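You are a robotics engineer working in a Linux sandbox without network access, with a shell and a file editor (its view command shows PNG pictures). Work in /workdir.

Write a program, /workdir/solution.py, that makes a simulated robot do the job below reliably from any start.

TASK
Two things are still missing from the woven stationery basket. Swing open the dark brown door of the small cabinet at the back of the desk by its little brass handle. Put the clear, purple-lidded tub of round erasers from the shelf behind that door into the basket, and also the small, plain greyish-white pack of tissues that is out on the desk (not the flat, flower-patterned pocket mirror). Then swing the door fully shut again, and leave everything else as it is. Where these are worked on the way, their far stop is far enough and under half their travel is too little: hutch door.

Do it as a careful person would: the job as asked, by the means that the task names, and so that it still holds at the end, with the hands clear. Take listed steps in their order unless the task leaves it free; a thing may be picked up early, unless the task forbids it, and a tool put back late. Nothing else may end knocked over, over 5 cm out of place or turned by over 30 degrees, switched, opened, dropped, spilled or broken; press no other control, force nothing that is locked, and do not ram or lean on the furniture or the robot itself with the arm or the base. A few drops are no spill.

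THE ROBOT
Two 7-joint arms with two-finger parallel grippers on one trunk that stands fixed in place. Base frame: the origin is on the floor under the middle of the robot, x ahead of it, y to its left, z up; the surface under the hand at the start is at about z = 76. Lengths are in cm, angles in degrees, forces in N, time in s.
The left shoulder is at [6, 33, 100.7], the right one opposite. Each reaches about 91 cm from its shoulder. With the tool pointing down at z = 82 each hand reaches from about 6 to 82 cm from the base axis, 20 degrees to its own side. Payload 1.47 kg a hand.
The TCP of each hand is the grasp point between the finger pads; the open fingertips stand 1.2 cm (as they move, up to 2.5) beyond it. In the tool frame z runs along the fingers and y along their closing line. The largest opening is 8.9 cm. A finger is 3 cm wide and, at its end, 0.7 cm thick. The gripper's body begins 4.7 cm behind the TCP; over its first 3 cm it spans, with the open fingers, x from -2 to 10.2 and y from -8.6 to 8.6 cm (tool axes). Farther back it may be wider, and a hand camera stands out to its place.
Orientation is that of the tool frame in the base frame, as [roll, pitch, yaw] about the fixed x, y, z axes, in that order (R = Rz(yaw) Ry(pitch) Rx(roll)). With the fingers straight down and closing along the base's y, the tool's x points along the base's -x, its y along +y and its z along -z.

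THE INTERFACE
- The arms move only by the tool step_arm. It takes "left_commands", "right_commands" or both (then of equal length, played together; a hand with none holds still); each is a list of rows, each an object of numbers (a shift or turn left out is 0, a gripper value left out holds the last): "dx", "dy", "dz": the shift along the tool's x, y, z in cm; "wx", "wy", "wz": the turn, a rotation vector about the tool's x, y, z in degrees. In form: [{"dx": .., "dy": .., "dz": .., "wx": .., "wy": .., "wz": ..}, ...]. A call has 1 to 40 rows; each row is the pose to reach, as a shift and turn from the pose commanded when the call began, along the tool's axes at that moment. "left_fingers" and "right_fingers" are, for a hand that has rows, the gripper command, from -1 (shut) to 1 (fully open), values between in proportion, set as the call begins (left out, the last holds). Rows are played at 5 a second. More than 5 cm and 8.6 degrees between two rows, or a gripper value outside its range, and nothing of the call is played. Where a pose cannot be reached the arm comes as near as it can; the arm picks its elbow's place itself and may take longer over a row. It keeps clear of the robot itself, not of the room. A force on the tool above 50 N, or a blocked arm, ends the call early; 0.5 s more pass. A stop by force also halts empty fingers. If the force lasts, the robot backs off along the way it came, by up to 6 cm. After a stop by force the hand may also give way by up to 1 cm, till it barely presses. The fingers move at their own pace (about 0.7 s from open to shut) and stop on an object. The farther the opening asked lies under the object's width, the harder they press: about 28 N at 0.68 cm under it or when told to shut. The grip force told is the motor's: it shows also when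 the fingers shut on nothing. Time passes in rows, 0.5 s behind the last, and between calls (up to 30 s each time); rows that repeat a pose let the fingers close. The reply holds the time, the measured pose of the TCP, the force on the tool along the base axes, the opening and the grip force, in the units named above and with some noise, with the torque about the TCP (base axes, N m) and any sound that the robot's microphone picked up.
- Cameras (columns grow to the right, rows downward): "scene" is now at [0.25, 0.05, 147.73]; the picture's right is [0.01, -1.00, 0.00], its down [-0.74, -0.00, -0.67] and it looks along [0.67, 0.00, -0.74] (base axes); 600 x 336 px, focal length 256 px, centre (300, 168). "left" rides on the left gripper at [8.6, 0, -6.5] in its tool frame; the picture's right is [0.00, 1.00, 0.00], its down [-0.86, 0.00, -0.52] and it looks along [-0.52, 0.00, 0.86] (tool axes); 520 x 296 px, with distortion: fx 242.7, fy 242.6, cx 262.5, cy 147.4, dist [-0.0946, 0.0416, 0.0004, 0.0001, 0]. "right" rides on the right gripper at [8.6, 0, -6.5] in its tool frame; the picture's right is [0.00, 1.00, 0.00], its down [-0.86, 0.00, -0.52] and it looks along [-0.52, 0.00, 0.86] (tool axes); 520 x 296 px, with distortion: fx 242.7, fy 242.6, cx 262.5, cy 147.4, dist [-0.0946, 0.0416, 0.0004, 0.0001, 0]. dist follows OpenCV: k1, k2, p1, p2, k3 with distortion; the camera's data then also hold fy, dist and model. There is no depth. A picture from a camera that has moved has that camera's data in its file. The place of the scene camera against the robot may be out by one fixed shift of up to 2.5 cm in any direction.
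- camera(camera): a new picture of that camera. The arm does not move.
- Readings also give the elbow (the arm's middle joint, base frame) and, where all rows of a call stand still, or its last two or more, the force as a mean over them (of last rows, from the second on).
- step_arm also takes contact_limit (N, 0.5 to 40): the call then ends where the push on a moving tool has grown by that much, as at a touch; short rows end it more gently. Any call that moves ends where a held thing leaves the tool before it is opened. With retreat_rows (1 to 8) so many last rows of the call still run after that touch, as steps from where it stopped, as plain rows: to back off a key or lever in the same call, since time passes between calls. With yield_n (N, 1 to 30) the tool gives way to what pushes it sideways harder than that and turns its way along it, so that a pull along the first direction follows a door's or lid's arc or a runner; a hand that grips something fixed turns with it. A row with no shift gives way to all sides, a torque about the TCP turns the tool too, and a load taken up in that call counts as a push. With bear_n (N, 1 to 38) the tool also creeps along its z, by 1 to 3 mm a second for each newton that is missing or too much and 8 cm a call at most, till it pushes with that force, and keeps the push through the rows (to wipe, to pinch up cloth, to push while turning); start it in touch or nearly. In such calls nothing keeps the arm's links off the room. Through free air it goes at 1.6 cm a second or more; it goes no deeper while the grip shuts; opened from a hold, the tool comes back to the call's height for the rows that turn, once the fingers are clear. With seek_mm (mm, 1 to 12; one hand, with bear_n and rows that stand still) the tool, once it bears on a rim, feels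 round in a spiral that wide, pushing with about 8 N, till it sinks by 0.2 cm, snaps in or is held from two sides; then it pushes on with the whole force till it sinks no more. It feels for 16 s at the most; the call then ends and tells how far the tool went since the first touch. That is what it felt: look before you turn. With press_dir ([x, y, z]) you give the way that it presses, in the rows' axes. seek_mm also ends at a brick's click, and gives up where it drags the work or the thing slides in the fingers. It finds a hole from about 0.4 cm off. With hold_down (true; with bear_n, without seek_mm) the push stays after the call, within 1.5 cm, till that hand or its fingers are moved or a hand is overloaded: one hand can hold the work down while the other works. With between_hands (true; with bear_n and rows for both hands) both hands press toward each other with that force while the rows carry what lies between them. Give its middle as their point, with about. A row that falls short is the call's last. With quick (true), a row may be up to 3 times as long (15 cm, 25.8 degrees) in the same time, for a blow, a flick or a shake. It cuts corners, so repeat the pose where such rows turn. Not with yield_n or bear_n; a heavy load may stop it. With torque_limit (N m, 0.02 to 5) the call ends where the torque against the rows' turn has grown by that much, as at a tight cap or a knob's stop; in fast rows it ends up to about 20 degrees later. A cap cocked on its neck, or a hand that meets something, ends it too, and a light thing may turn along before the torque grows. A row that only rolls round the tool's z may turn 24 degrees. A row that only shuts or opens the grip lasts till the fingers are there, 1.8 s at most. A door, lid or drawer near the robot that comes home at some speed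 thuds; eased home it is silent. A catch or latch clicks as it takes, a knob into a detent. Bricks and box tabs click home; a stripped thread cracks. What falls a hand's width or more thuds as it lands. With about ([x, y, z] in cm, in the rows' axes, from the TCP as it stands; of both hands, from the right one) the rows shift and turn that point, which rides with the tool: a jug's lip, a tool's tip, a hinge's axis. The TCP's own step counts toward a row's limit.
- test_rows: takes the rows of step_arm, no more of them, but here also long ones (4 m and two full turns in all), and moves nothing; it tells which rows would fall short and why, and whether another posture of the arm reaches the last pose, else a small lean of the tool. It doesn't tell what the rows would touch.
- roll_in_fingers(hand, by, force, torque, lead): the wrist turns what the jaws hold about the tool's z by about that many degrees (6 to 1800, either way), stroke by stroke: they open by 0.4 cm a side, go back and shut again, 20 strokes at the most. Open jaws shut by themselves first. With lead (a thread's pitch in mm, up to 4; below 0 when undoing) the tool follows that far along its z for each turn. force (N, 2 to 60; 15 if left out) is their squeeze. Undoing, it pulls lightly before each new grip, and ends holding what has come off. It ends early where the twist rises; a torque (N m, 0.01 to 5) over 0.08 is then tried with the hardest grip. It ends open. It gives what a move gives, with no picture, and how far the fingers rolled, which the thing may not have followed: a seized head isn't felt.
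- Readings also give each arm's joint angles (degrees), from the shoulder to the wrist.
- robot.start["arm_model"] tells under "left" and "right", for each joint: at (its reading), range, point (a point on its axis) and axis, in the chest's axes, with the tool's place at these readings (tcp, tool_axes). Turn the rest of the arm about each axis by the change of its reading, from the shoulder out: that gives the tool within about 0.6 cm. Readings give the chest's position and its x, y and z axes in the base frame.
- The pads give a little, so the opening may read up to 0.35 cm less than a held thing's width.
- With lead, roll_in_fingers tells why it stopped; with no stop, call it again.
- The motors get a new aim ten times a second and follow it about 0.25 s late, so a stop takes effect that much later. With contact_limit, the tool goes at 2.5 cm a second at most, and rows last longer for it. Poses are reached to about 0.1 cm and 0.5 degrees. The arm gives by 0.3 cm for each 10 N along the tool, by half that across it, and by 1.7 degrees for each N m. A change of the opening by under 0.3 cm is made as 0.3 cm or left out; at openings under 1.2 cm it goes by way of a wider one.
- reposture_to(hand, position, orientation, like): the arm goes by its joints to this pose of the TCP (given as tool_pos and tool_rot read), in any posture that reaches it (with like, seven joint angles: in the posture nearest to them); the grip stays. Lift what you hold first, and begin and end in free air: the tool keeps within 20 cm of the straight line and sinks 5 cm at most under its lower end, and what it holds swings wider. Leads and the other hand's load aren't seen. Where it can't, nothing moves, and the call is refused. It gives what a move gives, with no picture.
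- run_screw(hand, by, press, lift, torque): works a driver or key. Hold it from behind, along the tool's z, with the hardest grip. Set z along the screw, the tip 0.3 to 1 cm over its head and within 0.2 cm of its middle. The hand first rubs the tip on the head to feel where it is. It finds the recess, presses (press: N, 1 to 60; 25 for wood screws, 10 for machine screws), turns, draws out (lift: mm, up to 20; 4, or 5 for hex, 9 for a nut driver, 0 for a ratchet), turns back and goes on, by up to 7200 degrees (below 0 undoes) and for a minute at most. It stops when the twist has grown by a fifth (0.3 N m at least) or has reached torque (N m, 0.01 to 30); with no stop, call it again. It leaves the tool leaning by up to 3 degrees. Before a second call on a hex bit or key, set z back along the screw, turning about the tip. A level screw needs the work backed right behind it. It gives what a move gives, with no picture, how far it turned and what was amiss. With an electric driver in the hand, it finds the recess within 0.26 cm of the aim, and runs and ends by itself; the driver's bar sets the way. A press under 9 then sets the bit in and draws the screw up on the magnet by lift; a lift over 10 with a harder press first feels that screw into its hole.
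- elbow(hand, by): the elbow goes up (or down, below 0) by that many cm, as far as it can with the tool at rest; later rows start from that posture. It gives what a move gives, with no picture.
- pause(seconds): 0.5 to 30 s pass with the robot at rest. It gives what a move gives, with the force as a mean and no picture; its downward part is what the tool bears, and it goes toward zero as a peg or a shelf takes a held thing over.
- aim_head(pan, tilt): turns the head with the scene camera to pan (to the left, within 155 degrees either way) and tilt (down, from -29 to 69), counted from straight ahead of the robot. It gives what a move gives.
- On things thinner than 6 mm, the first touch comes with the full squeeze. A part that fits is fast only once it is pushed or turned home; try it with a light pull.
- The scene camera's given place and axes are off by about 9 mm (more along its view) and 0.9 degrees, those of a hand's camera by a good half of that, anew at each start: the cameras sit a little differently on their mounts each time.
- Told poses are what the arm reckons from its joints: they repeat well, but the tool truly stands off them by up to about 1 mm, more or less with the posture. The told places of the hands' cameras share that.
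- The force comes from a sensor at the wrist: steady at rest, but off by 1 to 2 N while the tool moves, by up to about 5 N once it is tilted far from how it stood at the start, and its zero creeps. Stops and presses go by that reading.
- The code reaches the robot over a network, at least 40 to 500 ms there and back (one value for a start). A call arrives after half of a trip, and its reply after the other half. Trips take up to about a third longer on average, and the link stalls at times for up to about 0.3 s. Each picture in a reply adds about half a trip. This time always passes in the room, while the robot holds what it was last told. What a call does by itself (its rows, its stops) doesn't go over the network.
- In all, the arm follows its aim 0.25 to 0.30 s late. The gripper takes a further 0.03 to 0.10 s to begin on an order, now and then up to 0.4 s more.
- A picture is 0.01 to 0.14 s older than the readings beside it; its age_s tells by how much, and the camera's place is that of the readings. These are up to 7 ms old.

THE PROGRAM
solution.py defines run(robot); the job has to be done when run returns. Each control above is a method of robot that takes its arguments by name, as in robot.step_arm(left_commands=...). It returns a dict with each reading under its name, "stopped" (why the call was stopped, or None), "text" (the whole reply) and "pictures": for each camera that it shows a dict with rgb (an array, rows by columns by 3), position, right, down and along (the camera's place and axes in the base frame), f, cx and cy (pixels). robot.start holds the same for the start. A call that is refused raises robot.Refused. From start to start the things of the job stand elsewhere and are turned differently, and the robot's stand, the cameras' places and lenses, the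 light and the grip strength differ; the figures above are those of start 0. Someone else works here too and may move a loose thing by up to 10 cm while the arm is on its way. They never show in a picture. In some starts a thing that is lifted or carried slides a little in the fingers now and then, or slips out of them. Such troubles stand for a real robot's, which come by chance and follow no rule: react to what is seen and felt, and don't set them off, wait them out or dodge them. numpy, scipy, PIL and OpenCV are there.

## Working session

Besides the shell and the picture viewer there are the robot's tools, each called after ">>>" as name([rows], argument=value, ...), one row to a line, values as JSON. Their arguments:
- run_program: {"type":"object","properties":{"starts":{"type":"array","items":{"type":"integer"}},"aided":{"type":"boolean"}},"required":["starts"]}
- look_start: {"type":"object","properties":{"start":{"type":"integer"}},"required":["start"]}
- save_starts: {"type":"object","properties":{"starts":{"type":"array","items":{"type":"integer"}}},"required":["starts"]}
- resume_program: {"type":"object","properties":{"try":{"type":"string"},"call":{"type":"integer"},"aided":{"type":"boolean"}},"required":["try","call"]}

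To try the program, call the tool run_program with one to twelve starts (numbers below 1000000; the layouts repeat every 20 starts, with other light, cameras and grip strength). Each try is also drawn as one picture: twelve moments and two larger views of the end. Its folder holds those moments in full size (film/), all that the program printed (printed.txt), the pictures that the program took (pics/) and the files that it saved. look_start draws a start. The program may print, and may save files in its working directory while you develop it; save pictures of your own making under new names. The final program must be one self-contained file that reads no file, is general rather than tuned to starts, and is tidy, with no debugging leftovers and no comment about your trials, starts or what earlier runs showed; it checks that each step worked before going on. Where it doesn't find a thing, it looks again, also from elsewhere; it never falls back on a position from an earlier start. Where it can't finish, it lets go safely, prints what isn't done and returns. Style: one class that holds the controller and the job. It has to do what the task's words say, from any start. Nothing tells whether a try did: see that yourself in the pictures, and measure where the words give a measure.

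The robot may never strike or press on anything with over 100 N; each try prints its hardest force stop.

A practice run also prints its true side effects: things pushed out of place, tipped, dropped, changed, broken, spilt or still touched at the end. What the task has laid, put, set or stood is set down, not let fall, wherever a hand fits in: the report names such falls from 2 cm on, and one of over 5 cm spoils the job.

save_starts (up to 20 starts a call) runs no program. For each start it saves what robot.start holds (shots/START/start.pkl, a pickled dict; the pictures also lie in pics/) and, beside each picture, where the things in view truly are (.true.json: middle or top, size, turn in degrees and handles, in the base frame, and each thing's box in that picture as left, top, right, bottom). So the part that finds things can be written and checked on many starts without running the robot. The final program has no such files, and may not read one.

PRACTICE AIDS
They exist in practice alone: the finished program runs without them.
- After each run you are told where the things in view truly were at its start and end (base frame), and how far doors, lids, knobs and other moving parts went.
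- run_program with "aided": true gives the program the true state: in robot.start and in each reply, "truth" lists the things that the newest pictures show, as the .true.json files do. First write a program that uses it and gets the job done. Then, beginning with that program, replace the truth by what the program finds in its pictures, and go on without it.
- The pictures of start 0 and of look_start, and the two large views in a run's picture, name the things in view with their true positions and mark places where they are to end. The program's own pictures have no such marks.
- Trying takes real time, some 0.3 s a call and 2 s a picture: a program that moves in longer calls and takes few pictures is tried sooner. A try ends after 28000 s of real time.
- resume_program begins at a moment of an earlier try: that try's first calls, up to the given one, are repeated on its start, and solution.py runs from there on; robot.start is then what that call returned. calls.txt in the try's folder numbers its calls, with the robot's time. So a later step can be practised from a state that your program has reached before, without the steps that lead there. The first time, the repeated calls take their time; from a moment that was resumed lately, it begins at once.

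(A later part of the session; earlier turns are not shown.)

>>> run_program(starts=[300000,300102,300203,300304,300406,300507,300610,300711,300805,300917])

```text
start 300000: the program ran to its end; ended at 396 s after 167 calls; force stops 0; side effects: none; picture: runs/030_start300000/film.png
truly, at the start (base frame, cm): hutch door middle [89.6, 21.1, 104.5], turned to 0.0 degrees (shut 0.0, open 100.0); woven basket middle [68.3, -10.5, 80.9], turned -90.0 degrees; mini tissue pack middle [35.7, 10.6, 79.7], turned -75.0 degrees
truly, at the end (base frame, cm): hutch door middle [89.6, 21.1, 104.5], turned to 0.0 degrees (shut 0.0, open 100.0); woven basket middle [68.3, -10.5, 80.9], turned -90.0 degrees; mini tissue pack middle [67.0, -17.1, 81.8], turned 91.0 degrees
truly, parts that move: hutch door turns from 0 (shut) to 100 (open) degrees: 0 at the start, 0 to 100 on the way, 0 at the end; tomato gift tag turns from -40 (shut) to 40 (open) degrees: -0 at the start, -0 to -0 on the way, -0 at the end; tie-dye memo pad cover turns from 0 (shut) to 190 (open) degrees: -0 at the start, -0 to -0 on the way, -0 at the end; biscuit clip lever turns from 0 (shut) to 16 (open) degrees: -0 at the start, -0 to -0 on the way, -0 at the end; lemon print bag clip lever turns from 0 (shut) to 20 (open) degrees: -0 at the start, -0 to -0 on the way, -0 at the end; grey floral bag clip lever turns from 0 (shut) to 20 (open) degrees: -0 at the start, -0 to -0 on the way, -0 at the end; correction tape supply reel turns from 0 (shut) to 360 (open) degrees: -0 at the start, -0 to -0 on the way, -0 at the end; blue pocket notebook cover turns from 0 (shut) to 175 (open) degrees: -0 at the start, -0 to -0 on the way, -0 at the end
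All done.

start 300102: the program ran to its end; ended at 352 s after 171 calls; force stops 0; side effects: none; picture: runs/030_start300102/film.png
truly, at the start (base frame, cm): hutch door middle [89.6, 11.0, 104.5], turned to 0.0 degrees (shut 0.0, open 100.0); woven basket middle [68.3, -20.6, 80.9], turned -90.0 degrees; mini tissue pack middle [35.1, -0.5, 79.7], turned -116.0 degrees
truly, at the end (base frame, cm): hutch door middle [89.6, 11.0, 104.5], turned to 0.0 degrees (shut 0.0, open 100.0); eraser tub middle [61.6, -32.6, 80.5], turned 135.0 degrees; woven basket middle [68.3, -20.6, 80.9], turned -90.0 degrees; mini tissue pack middle [69.0, -29.4, 81.8], turned 79.0 degrees
truly, parts that move: hutch door turns from 0 (shut) to 100 (open) degrees: 0 at the start, 0 to 99.1 on the way, 0 at the end; tomato gift tag turns from -40 (shut) to 40 (open) degrees: -0 at the start, -0 to -0 on the way, -0 at the end; lemon print bag clip lever turns from 0 (shut) to 20 (open) degrees: -0 at the start, -0 to -0 on the way, -0 at the end; biscuit clip lever turns from 0 (shut) to 16 (open) degrees: -0 at the start, -0 to -0 on the way, -0 at the end; grey floral bag clip lever turns from 0 (shut) to 20 (open) degrees: -0 at the start, -0 to -0 on the way, -0 at the end; correction tape supply reel turns from 0 (shut) to 360 (open) degrees: -0 at the start, -0 to -0 on the way, -0 at the end; blue pocket notebook cover turns from 0 (shut) to 175 (open) degrees: -0 at the start, -0 to -0 on the way, -0 at the end; rainbow pocket notebook cover turns from 0 (shut) to 175 (open) degrees: -0 at the start, -0 to -0 on the way, -0 at the end
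All done.

start 300203: the program ran to its end; ended at 379 s after 169 calls; force stops 0; side effects: none; picture: runs/030_start300203/film.png
truly, at the start (base frame, cm): hutch door middle [89.6, 21.1, 104.5], turned to 0.0 degrees (shut 0.0, open 100.0); woven basket middle [68.3, -10.5, 80.9], turned -90.0 degrees; mini tissue pack middle [30.9, 11.7, 79.7], turned -103.0 degrees
truly, at the end (base frame, cm): hutch door middle [89.6, 21.1, 104.5], turned to 0.0 degrees (shut 0.0, open 100.0); eraser tub middle [62.6, -22.2, 80.5], turned 136.0 degrees; woven basket middle [68.3, -10.5, 80.9], turned -90.0 degrees; mini tissue pack middle [68.7, -17.4, 81.8], turned 81.0 degrees
truly, parts that move: hutch door turns from 0 (shut) to 100 (open) degrees: 0 at the start, 0 to 98.8 on the way, 0 at the end; tomato gift tag turns from -40 (shut) to 40 (open) degrees: -0 at the start, -0 to -0 on the way, -0 at the end; tie-dye memo pad cover turns from 0 (shut) to 190 (open) degrees: -0 at the start, -0 to -0 on the way, -0 at the end; biscuit clip lever turns from 0 (shut) to 16 (open) degrees: -0 at the start, -0 to -0 on the way, -0 at the end; lemon print bag clip lever turns from 0 (shut) to 20 (open) degrees: -0 at the start, -0 to -0 on the way, -0 at the end; grey floral bag clip lever turns from 0 (shut) to 20 (open) degrees: -0 at the start, -0 to -0 on the way, -0 at the end; correction tape supply reel turns from 0 (shut) to 360 (open) degrees: -0 at the start, -0 to -0 on the way, 0 at the end; blue pocket notebook cover turns from 0 (shut) to 175 (open) degrees: -0 at the start, -0 to -0 on the way, -0 at the end
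All done.

start 300304: the program ran to its end; ended at 361 s after 172 calls; force stops 0; side effects: none; picture: runs/030_start300304/film.png
truly, at the start (base frame, cm): hutch door middle [89.6, 21.0, 104.5], turned to 0.0 degrees (shut 0.0, open 100.0); woven basket middle [68.3, -10.6, 80.9], turned -90.0 degrees; mini tissue pack middle [38.2, 8.8, 79.7], turned 109.0 degrees; grey floral bag clip lever middle [57.0, -3.2, 78.1], turned to -0.0 degrees (shut 0.0, open 20.0); lemon print bag clip lever middle [57.7, -6.8, 78.1], turned to -0.0 degrees (shut 0.0, open 20.0)
truly, at the end (base frame, cm): hutch door middle [89.6, 21.0, 104.5], turned to 0.0 degrees (shut 0.0, open 100.0); eraser tub middle [61.4, -22.1, 80.5], turned 147.0 degrees; woven basket middle [68.3, -10.6, 80.9], turned -90.0 degrees; mini tissue pack middle [69.2, -17.5, 81.8], turned -90.0 degrees
truly, parts that move: hutch door turns from 0 (shut) to 100 (open) degrees: 0 at the start, 0 to 98.3 on the way, 0 at the end; grey floral bag clip lever turns from 0 (shut) to 20 (open) degrees: -0 at the start, -0 to -0 on the way, -0 at the end; lemon print bag clip lever turns from 0 (shut) to 20 (open) degrees: -0 at the start, -0 to -0 on the way, -0 at the end; tomato gift tag turns from -40 (shut) to 40 (open) degrees: -0 at the start, -0 to -0 on the way, -0 at the end; tie-dye memo pad cover turns from 0 (shut) to 190 (open) degrees: -0 at the start, -0 to -0 on the way, -0 at the end; biscuit clip lever turns from 0 (shut) to 16 (open) degrees: -0 at the start, -0 to -0 on the way, -0 at the end; correction tape supply reel turns from 0 (shut) to 360 (open) degrees: -0 at the start, -0 to -0 on the way, -0 at the end; blue pocket notebook cover turns from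 0 (shut) to 175 (open) degrees: -0 at the start, -0 to -0 on the way, -0 at the end
All done.

start 300406: the program ran to its end; ended at 343 s after 161 calls; force stops 0; side effects: none; picture: runs/030_start300406/film.png
truly, at the start (base frame, cm): hutch door middle [89.6, 21.0, 104.5], turned to 0.0 degrees (shut 0.0, open 100.0); woven basket middle [68.3, -10.6, 80.9], turned -90.0 degrees; mini tissue pack middle [34.5, 11.4, 79.7], turned 39.0 degrees
truly, at the end (base frame, cm): hutch door middle [89.6, 21.0, 104.5], turned to 0.0 degrees (shut 0.0, open 100.0); eraser tub middle [62.0, -22.6, 80.5], turned 151.0 degrees; woven basket middle [68.3, -10.6, 80.9], turned -90.0 degrees; mini tissue pack middle [69.6, -19.5, 81.8], turned 80.0 degrees
truly, parts that move: hutch door turns from 0 (shut) to 100 (open) degrees: 0 at the start, 0 to 98.7 on the way, 0 at the end; tomato gift tag turns from -40 (shut) to 40 (open) degrees: -0 at the start, -0 to -0 on the way, -0 at the end; biscuit clip lever turns from 0 (shut) to 16 (open) degrees: -0 at the start, -0 to -0 on the way, -0 at the end; lemon print bag clip lever turns from 0 (shut) to 20 (open) degrees: -0 at the start, -0 to -0 on the way, -0 at the end; grey floral bag clip lever turns from 0 (shut) to 20 (open) degrees: -0 at the start, -0 to -0 on the way, -0 at the end; correction tape supply reel turns from 0 (shut) to 360 (open) degrees: -0 at the start, -0 to -0 on the way, 0 at the end; blue pocket notebook cover turns from 0 (shut) to 175 (open) degrees: -0 at the start, -0 to -0 on the way, -0 at the end; rainbow pocket notebook cover turns from 0 (shut) to 175 (open) degrees: -0 at the start, -0 to -0 on the way, -0 at the end
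All done.

start 300507: the program ran to its end; ended at 364 s after 169 calls; force stops 0; side effects: none; picture: runs/030_start300507/film.png
truly, at the start (base frame, cm): hutch door middle [89.6, 21.1, 104.5], turned to 0.0 degrees (shut 0.0, open 100.0); woven basket middle [68.3, -10.5, 80.9], turned -90.0 degrees; mini tissue pack middle [31.0, 9.3, 79.7], turned -107.0 degrees
truly, at the end (base frame, cm): hutch door middle [89.6, 21.1, 104.5], turned to 0.0 degrees (shut 0.0, open 100.0); eraser tub middle [61.7, -22.6, 80.5], turned 167.0 degrees; woven basket middle [68.3, -10.5, 80.9], turned -90.0 degrees; mini tissue pack middle [69.0, -17.5, 81.8], turned 89.0 degrees
truly, parts that move: hutch door turns from 0 (shut) to 100 (open) degrees: 0 at the start, 0 to 98.5 on the way, 0 at the end; tomato gift tag turns from -40 (shut) to 40 (open) degrees: -0 at the start, -0 to -0 on the way, -0 at the end; lemon print bag clip lever turns from 0 (shut) to 20 (open) degrees: -0 at the start, -0 to -0 on the way, -0 at the end; biscuit clip lever turns from 0 (shut) to 16 (open) degrees: -0 at the start, -0 to -0 on the way, -0 at the end; grey floral bag clip lever turns from 0 (shut) to 20 (open) degrees: -0 at the start, -0 to -0 on the way, -0 at the end; correction tape supply reel turns from 0 (shut) to 360 (open) degrees: -0 at the start, -0 to -0 on the way, 0 at the end; blue pocket notebook cover turns from 0 (shut) to 175 (open) degrees: -0 at the start, -0 to -0 on the way, -0 at the end; rainbow pocket notebook cover turns from 0 (shut) to 175 (open) degrees: -0 at the start, -0 to -0 on the way, -0 at the end
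All done.

start 300610: the program ran to its end; ended at 338 s after 167 calls; force stops 0; side effects: none; picture: runs/030_start300610/film.png
truly, at the start (base frame, cm): hutch door middle [89.6, 21.0, 104.5], turned to 0.0 degrees (shut 0.0, open 100.0); woven basket middle [68.3, -10.6, 80.9], turned -90.0 degrees; mini tissue pack middle [36.0, 9.3, 79.7], turned -171.0 degrees; grey floral bag clip lever middle [57.0, -3.2, 78.1], turned to -0.0 degrees (shut 0.0, open 20.0); lemon print bag clip lever middle [57.7, -6.8, 78.1], turned to -0.0 degrees (shut 0.0, open 20.0); grey floral bag clip middle [57.2, -3.0, 77.5], turned -55.0 degrees; lemon print bag clip middle [58.0, -6.7, 77.5], turned -69.0 degrees
truly, at the end (base frame, cm): hutch door middle [89.6, 21.0, 104.5], turned to 0.0 degrees (shut 0.0, open 100.0); eraser tub middle [61.3, -22.6, 80.5], turned 137.0 degrees; woven basket middle [68.3, -10.6, 80.9], turned -90.0 degrees; mini tissue pack middle [68.6, -17.5, 81.8], turned -90.0 degrees
truly, parts that move: hutch door turns from 0 (shut) to 100 (open) degrees: 0 at the start, 0 to 98.4 on the way, 0 at the end; grey floral bag clip lever turns from 0 (shut) to 20 (open) degrees: -0 at the start, -0 to -0 on the way, -0 at the end; lemon print bag clip lever turns from 0 (shut) to 20 (open) degrees: -0 at the start, -0 to -0 on the way, -0 at the end; tomato gift tag turns from -40 (shut) to 40 (open) degrees: -0 at the start, -0 to -0 on the way, -0 at the end; tie-dye memo pad cover turns from 0 (shut) to 190 (open) degrees: -0 at the start, -0 to -0 on the way, -0 at the end; biscuit clip lever turns from 0 (shut) to 16 (open) degrees: -0 at the start, -0 to -0 on the way, -0 at the end; correction tape supply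 reel turns from 0 (shut) to 360 (open) degrees: -0 at the start, -0 to -0 on the way, -0 at the end; blue pocket notebook cover turns from 0 (shut) to 175 (open) degrees: -0 at the start, -0 to -0 on the way, -0 at the end
All done.

start 300711: the program ran to its end; ended at 342 s after 164 calls; force stops 0; side effects: none; picture: runs/030_start300711/film.png
truly, at the start (base frame, cm): hutch door middle [89.6, 21.0, 104.5], turned to 0.0 degrees (shut 0.0, open 100.0); woven basket middle [68.3, -10.6, 80.9], turned -90.0 degrees; mini tissue pack middle [30.4, 10.4, 79.7], turned 166.0 degrees
truly, at the end (base frame, cm): hutch door middle [89.6, 21.0, 104.5], turned to 0.0 degrees (shut 0.0, open 100.0); eraser tub middle [62.2, -22.4, 80.5], turned 133.0 degrees; woven basket middle [68.3, -10.6, 80.9], turned -90.0 degrees; mini tissue pack middle [69.4, -16.9, 81.8], turned -91.0 degrees
truly, parts that move: hutch door turns from 0 (shut) to 100 (open) degrees: 0 at the start, 0 to 97.9 on the way, 0 at the end; tomato gift tag turns from -40 (shut) to 40 (open) degrees: -0 at the start, -0 to -0 on the way, -0 at the end; lemon print bag clip lever turns from 0 (shut) to 20 (open) degrees: -0 at the start, -0 to -0 on the way, -0 at the end; biscuit clip lever turns from 0 (shut) to 16 (open) degrees: -0 at the start, -0 to -0 on the way, -0 at the end; grey floral bag clip lever turns from 0 (shut) to 20 (open) degrees: -0 at the start, -0 to -0 on the way, -0 at the end; correction tape supply reel turns from 0 (shut) to 360 (open) degrees: -0 at the start, -0 to -0 on the way, 0 at the end; blue pocket notebook cover turns from 0 (shut) to 175 (open) degrees: -0 at the start, -0 to -0 on the way, -0 at the end; rainbow pocket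 notebook cover turns from 0 (shut) to 175 (open) degrees: -0 at the start, -0 to -0 on the way, -0 at the end
All done.

start 300805: the program ran to its end; ended at 365 s after 164 calls; force stops 0; side effects: none; picture: runs/030_start300805/film.png
truly, at the start (base frame, cm): hutch door middle [89.6, 26.0, 104.5], turned to 0.0 degrees (shut 0.0, open 100.0); woven basket middle [68.3, -5.6, 80.9], turned -90.0 degrees; mini tissue pack middle [36.2, 14.0, 79.7], turned -48.0 degrees
truly, at the end (base frame, cm): hutch door middle [89.6, 26.0, 104.5], turned to 0.0 degrees (shut 0.0, open 100.0); eraser tub middle [62.3, -17.2, 80.5], turned 135.0 degrees; woven basket middle [68.3, -5.6, 80.9], turned -90.0 degrees; mini tissue pack middle [69.7, -14.6, 81.8], turned 90.0 degrees
truly, parts that move: hutch door turns from 0 (shut) to 100 (open) degrees: 0 at the start, 0 to 98.6 on the way, 0 at the end; tomato gift tag turns from -40 (shut) to 40 (open) degrees: -0 at the start, -0 to -0 on the way, -0 at the end; lemon print bag clip lever turns from 0 (shut) to 20 (open) degrees: -0 at the start, -0 to -0 on the way, -0 at the end; correction tape supply reel turns from 0 (shut) to 360 (open) degrees: -0 at the start, -0 to -0 on the way, -0 at the end; biscuit clip lever turns from 0 (shut) to 16 (open) degrees: -0 at the start, -0 to -0 on the way, -0 at the end; grey floral bag clip lever turns from 0 (shut) to 20 (open) degrees: -0 at the start, -0 to -0 on the way, -0 at the end; blue pocket notebook cover turns from 0 (shut) to 175 (open) degrees: -0 at the start, -0 to -0 on the way, -0 at the end; rainbow pocket notebook cover turns from 0 (shut) to 175 (open) degrees: -0 at the start, -0 to -0 on the way, -0 at the end
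All done.

start 300917: the program ran to its end; ended at 343 s after 170 calls; force stops 0; side effects: none; picture: runs/030_start300917/film.png
truly, at the start (base frame, cm): hutch door middle [89.6, 21.0, 104.5], turned to 0.0 degrees (shut 0.0, open 100.0); woven basket middle [68.3, -10.6, 80.9], turned -90.0 degrees; mini tissue pack middle [36.5, 10.7, 79.7], turned -28.0 degrees; lemon print bag clip lever middle [57.7, -6.8, 78.1], turned to -0.0 degrees (shut 0.0, open 20.0); grey floral bag clip lever middle [57.0, -3.2, 78.1], turned to -0.0 degrees (shut 0.0, open 20.0)
truly, at the end (base frame, cm): hutch door middle [89.6, 21.0, 104.5], turned to 0.0 degrees (shut 0.0, open 100.0); eraser tub middle [61.9, -22.3, 80.5], turned 142.0 degrees; woven basket middle [68.3, -10.6, 80.9], turned -90.0 degrees; mini tissue pack middle [67.5, -18.4, 81.8], turned 90.0 degrees
truly, parts that move: hutch door turns from 0 (shut) to 100 (open) degrees: 0 at the start, 0 to 99.2 on the way, 0 at the end; lemon print bag clip lever turns from 0 (shut) to 20 (open) degrees: -0 at the start, -0 to -0 on the way, -0 at the end; grey floral bag clip lever turns from 0 (shut) to 20 (open) degrees: -0 at the start, -0 to -0 on the way, -0 at the end; tomato gift tag turns from -40 (shut) to 40 (open) degrees: -0 at the start, -0 to -0 on the way, -0 at the end; tie-dye memo pad cover turns from 0 (shut) to 190 (open) degrees: -0 at the start, -0 to -0 on the way, -0 at the end; biscuit clip lever turns from 0 (shut) to 16 (open) degrees: -0 at the start, -0 to -0 on the way, -0 at the end; correction tape supply reel turns from 0 (shut) to 360 (open) degrees: -0 at the start, -0 to -0 on the way, -0 at the end; blue pocket notebook cover turns from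 0 (shut) to 175 (open) degrees: -0 at the start, -0 to -0 on the way, -0 at the end
All done.
```

View /workdir/runs/030_start300000/film.png

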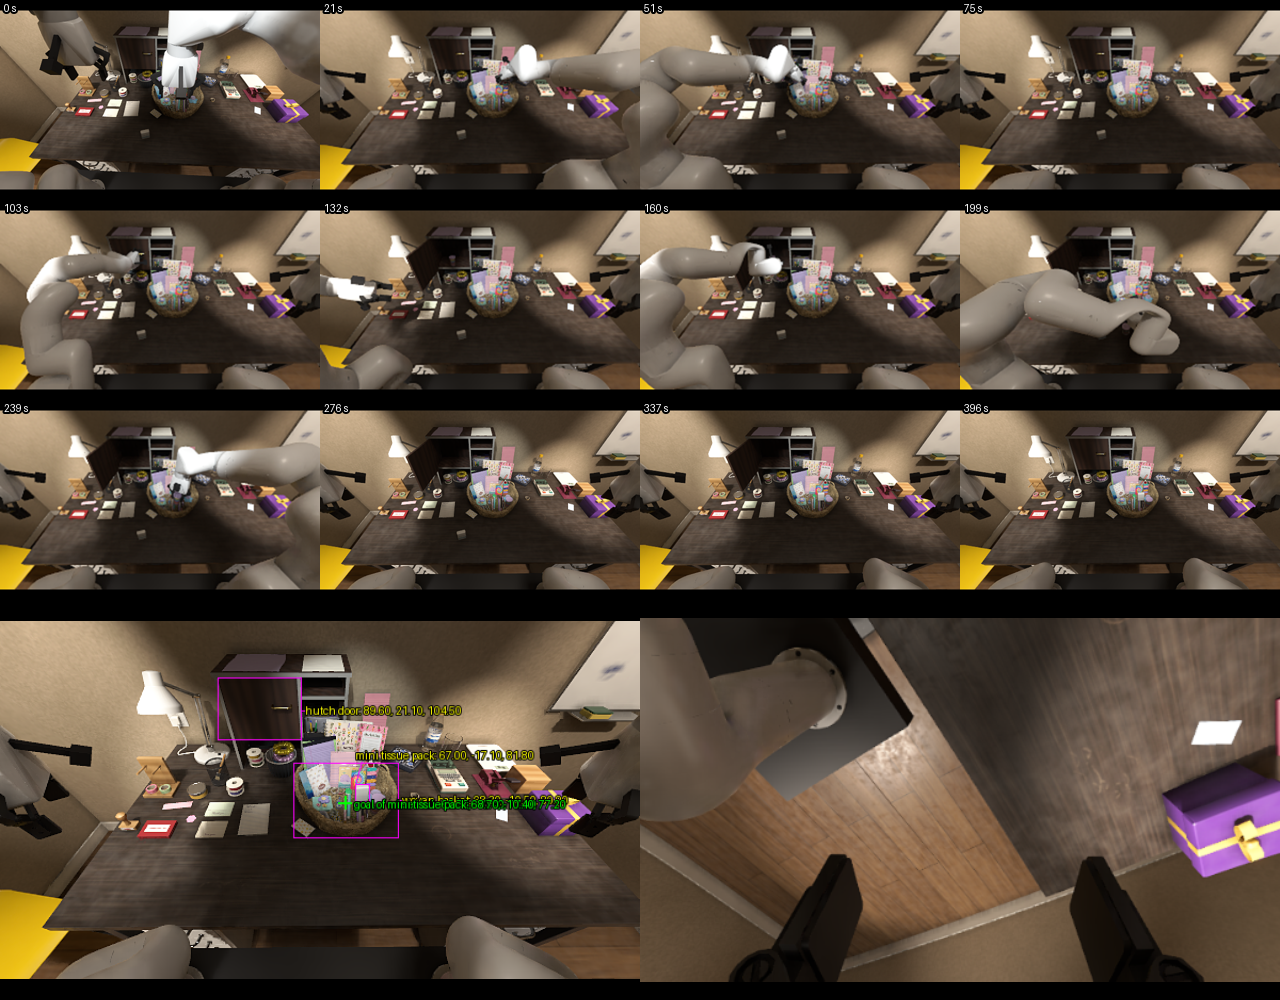

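```bash
cd /workdir && for d in runs/030_*; do echo "== $d"; cat $d/printed.txt; done; ls runs/030_start300000 runs/030_start300000/film; ls runs/030_start300000/pics | grep png | tail -40; tail -60 runs/030_start300000/calls.txt | cut -c1-160
```

```text
== runs/030_start300000
All done.
== runs/030_start300102
All done.
== runs/030_start300203
All done.
== runs/030_start300304
All done.
== runs/030_start300406
All done.
== runs/030_start300507
All done.
== runs/030_start300610
All done.
== runs/030_start300711
All done.
== runs/030_start300805
All done.
== runs/030_start300917
All done.
runs/030_start300000:
calls.txt
film
film.png
pics
printed.txt
solution.py

runs/030_start300000/film:
00_0s.png
01_21s.png
02_51s.png
03_75s.png
04_103s.png
05_132s.png
06_160s.png
07_199s.png
08_239s.png
09_276s.png
10_337s.png
11_396s.png
000_left.png
000_right.png
000_scene.png
009_scene.png
011_right.png
014_right.png
017_right.png
019_right.png
022_right.png
029_left.png
032_left.png
036_left.png
038_left.png
041_left.png
050_left.png
054_left.png
056_left.png
075_left.png
083_scene.png
092_left.png
094_left.png
096_left.png
119_scene.png
122_right.png
124_right.png
134_right.png
148_scene.png
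149_scene.png
153_right.png
155_right.png
167_right.png
177_scene.png
182_left.png
199_left.png
108 255.2 s step_arm
109 256.5 s step_arm
110 258.6 s step_arm
111 260.7 s step_arm
112 264.6 s step_arm
113 268.6 s step_arm
114 272.8 s step_arm
115 274.3 s elbow
116 275.5 s elbow
117 275.8 s camera
118 276.4 s camera
119 281.6 s step_arm
120 285.5 s step_arm
121 286.7 s elbow
122 287.1 s camera
123 290.0 s step_arm
124 290.4 s camera
125 293.0 s step_arm
126 296.1 s step_arm
127 298.1 s step_arm
128 299.4 s step_arm
129 301.3 s step_arm
130 306.7 s step_arm
131 308.1 s elbow
132 313.6 s step_arm
133 315.1 s elbow
134 315.5 s camera
135 316.9 s step_arm
136 321.1 s step_arm
137 324.9 s step_arm
138 326.1 s step_arm
139 328.2 s step_arm
140 329.9 s step_arm
141 335.9 s step_arm
142 337.0 s elbow
143 337.4 s camera
144 341.5 s step_arm
145 345.4 s step_arm
146 349.4 s step_arm
147 350.9 s step_arm
148 351.3 s camera
149 353.0 s step_arm
150 356.0 s step_arm
151 357.5 s step_arm
152 359.0 s step_arm
153 360.7 s step_arm
154 362.4 s step_arm
155 364.1 s step_arm
156 365.7 s step_arm
157 367.4 s step_arm
158 369.1 s step_arm
159 372.8 s step_arm
160 375.2 s step_arm
161 377.7 s step_arm
162 378.8 s step_arm
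163 379.1 s camera
164 381.4 s step_arm
165 389.2 s step_arm
166 394.3 s step_arm
167 395.6 s elbow
```

```bash
cd /workdir && python3 -c "
import cv2, numpy as np
d='runs/030_start300000/pics/'
a=[cv2.imread(d+n) for n in ('022_right.png','134_right.png','167_right.png')]
s=cv2.imread(d+'177_scene.png')[110:210,270:445]
s=cv2.resize(s,(520,296),interpolation=cv2.INTER_CUBIC)
im=np.vstack([np.hstack(a[:2]),np.hstack([a[2],s])])
cv2.imwrite('dev/chk300000.png',cv2.resize(im,None,fx=1.4,fy=1.4,interpolation=cv2.INTER_CUBIC))
"
```

```text
(no output)
```

View /workdir/dev/chk300000.png

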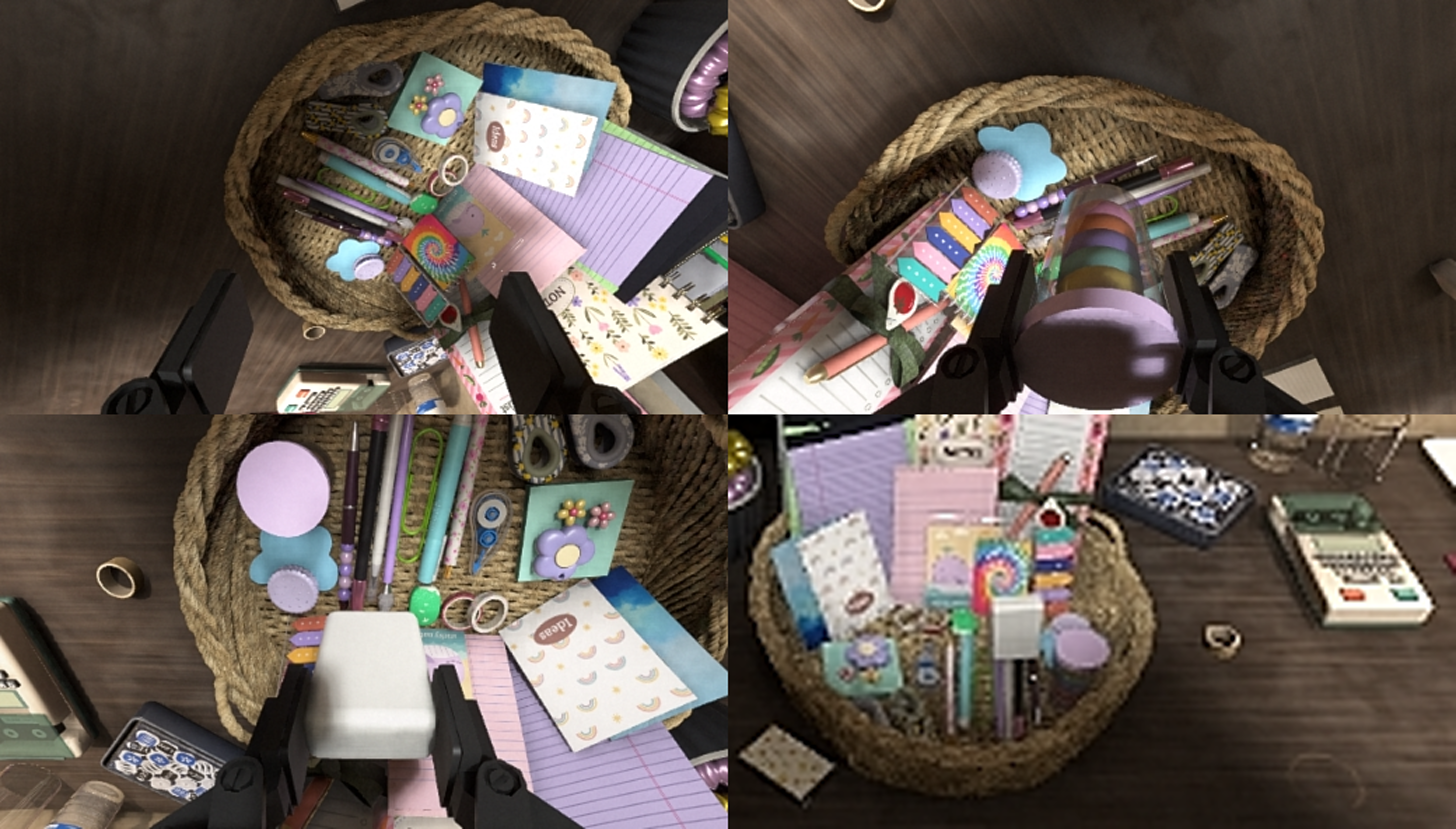

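```bash
cd /workdir && md5sum solution.py runs/030_start300000/solution.py runs/029_start200817/solution.py && cat runs/029_start200817/printed.txt runs/029_start200612/printed.txt && grep -nE "open\(|truth|pickle|imread|imwrite|json" solution.py; python3 -c "
import cv2, numpy as np, glob
d='runs/029_start200817/pics/'
r=sorted(glob.glob(d+'*_right.png'))[-1]
sc=sorted(glob.glob(d+'*_scene.png'))[-1]
print(r,sc)
s=cv2.imread(sc)[110:210,270:445]
s=cv2.resize(s,(520,296),interpolation=cv2.INTER_CUBIC)
im=np.hstack([cv2.imread(r),s])
cv2.imwrite('dev/chk200817.png',cv2.resize(im,None,fx=1.4,fy=1.4,interpolation=cv2.INTER_CUBIC))
"
```

```text
07a80fd2ffd8b37266c65269c2476cd7  solution.py
07a80fd2ffd8b37266c65269c2476cd7  runs/030_start300000/solution.py
07a80fd2ffd8b37266c65269c2476cd7  runs/029_start200817/solution.py
All done.
Eraser tub: the right hand lost what it held.
All done.
runs/029_start200817/pics/163_right.png runs/029_start200817/pics/173_scene.png
```

View /workdir/dev/chk200817.png

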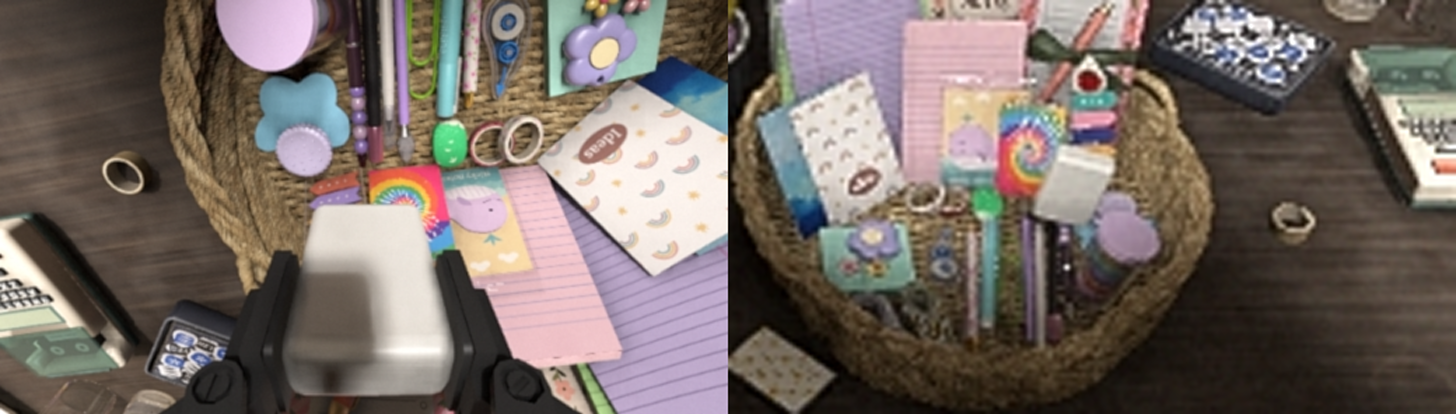

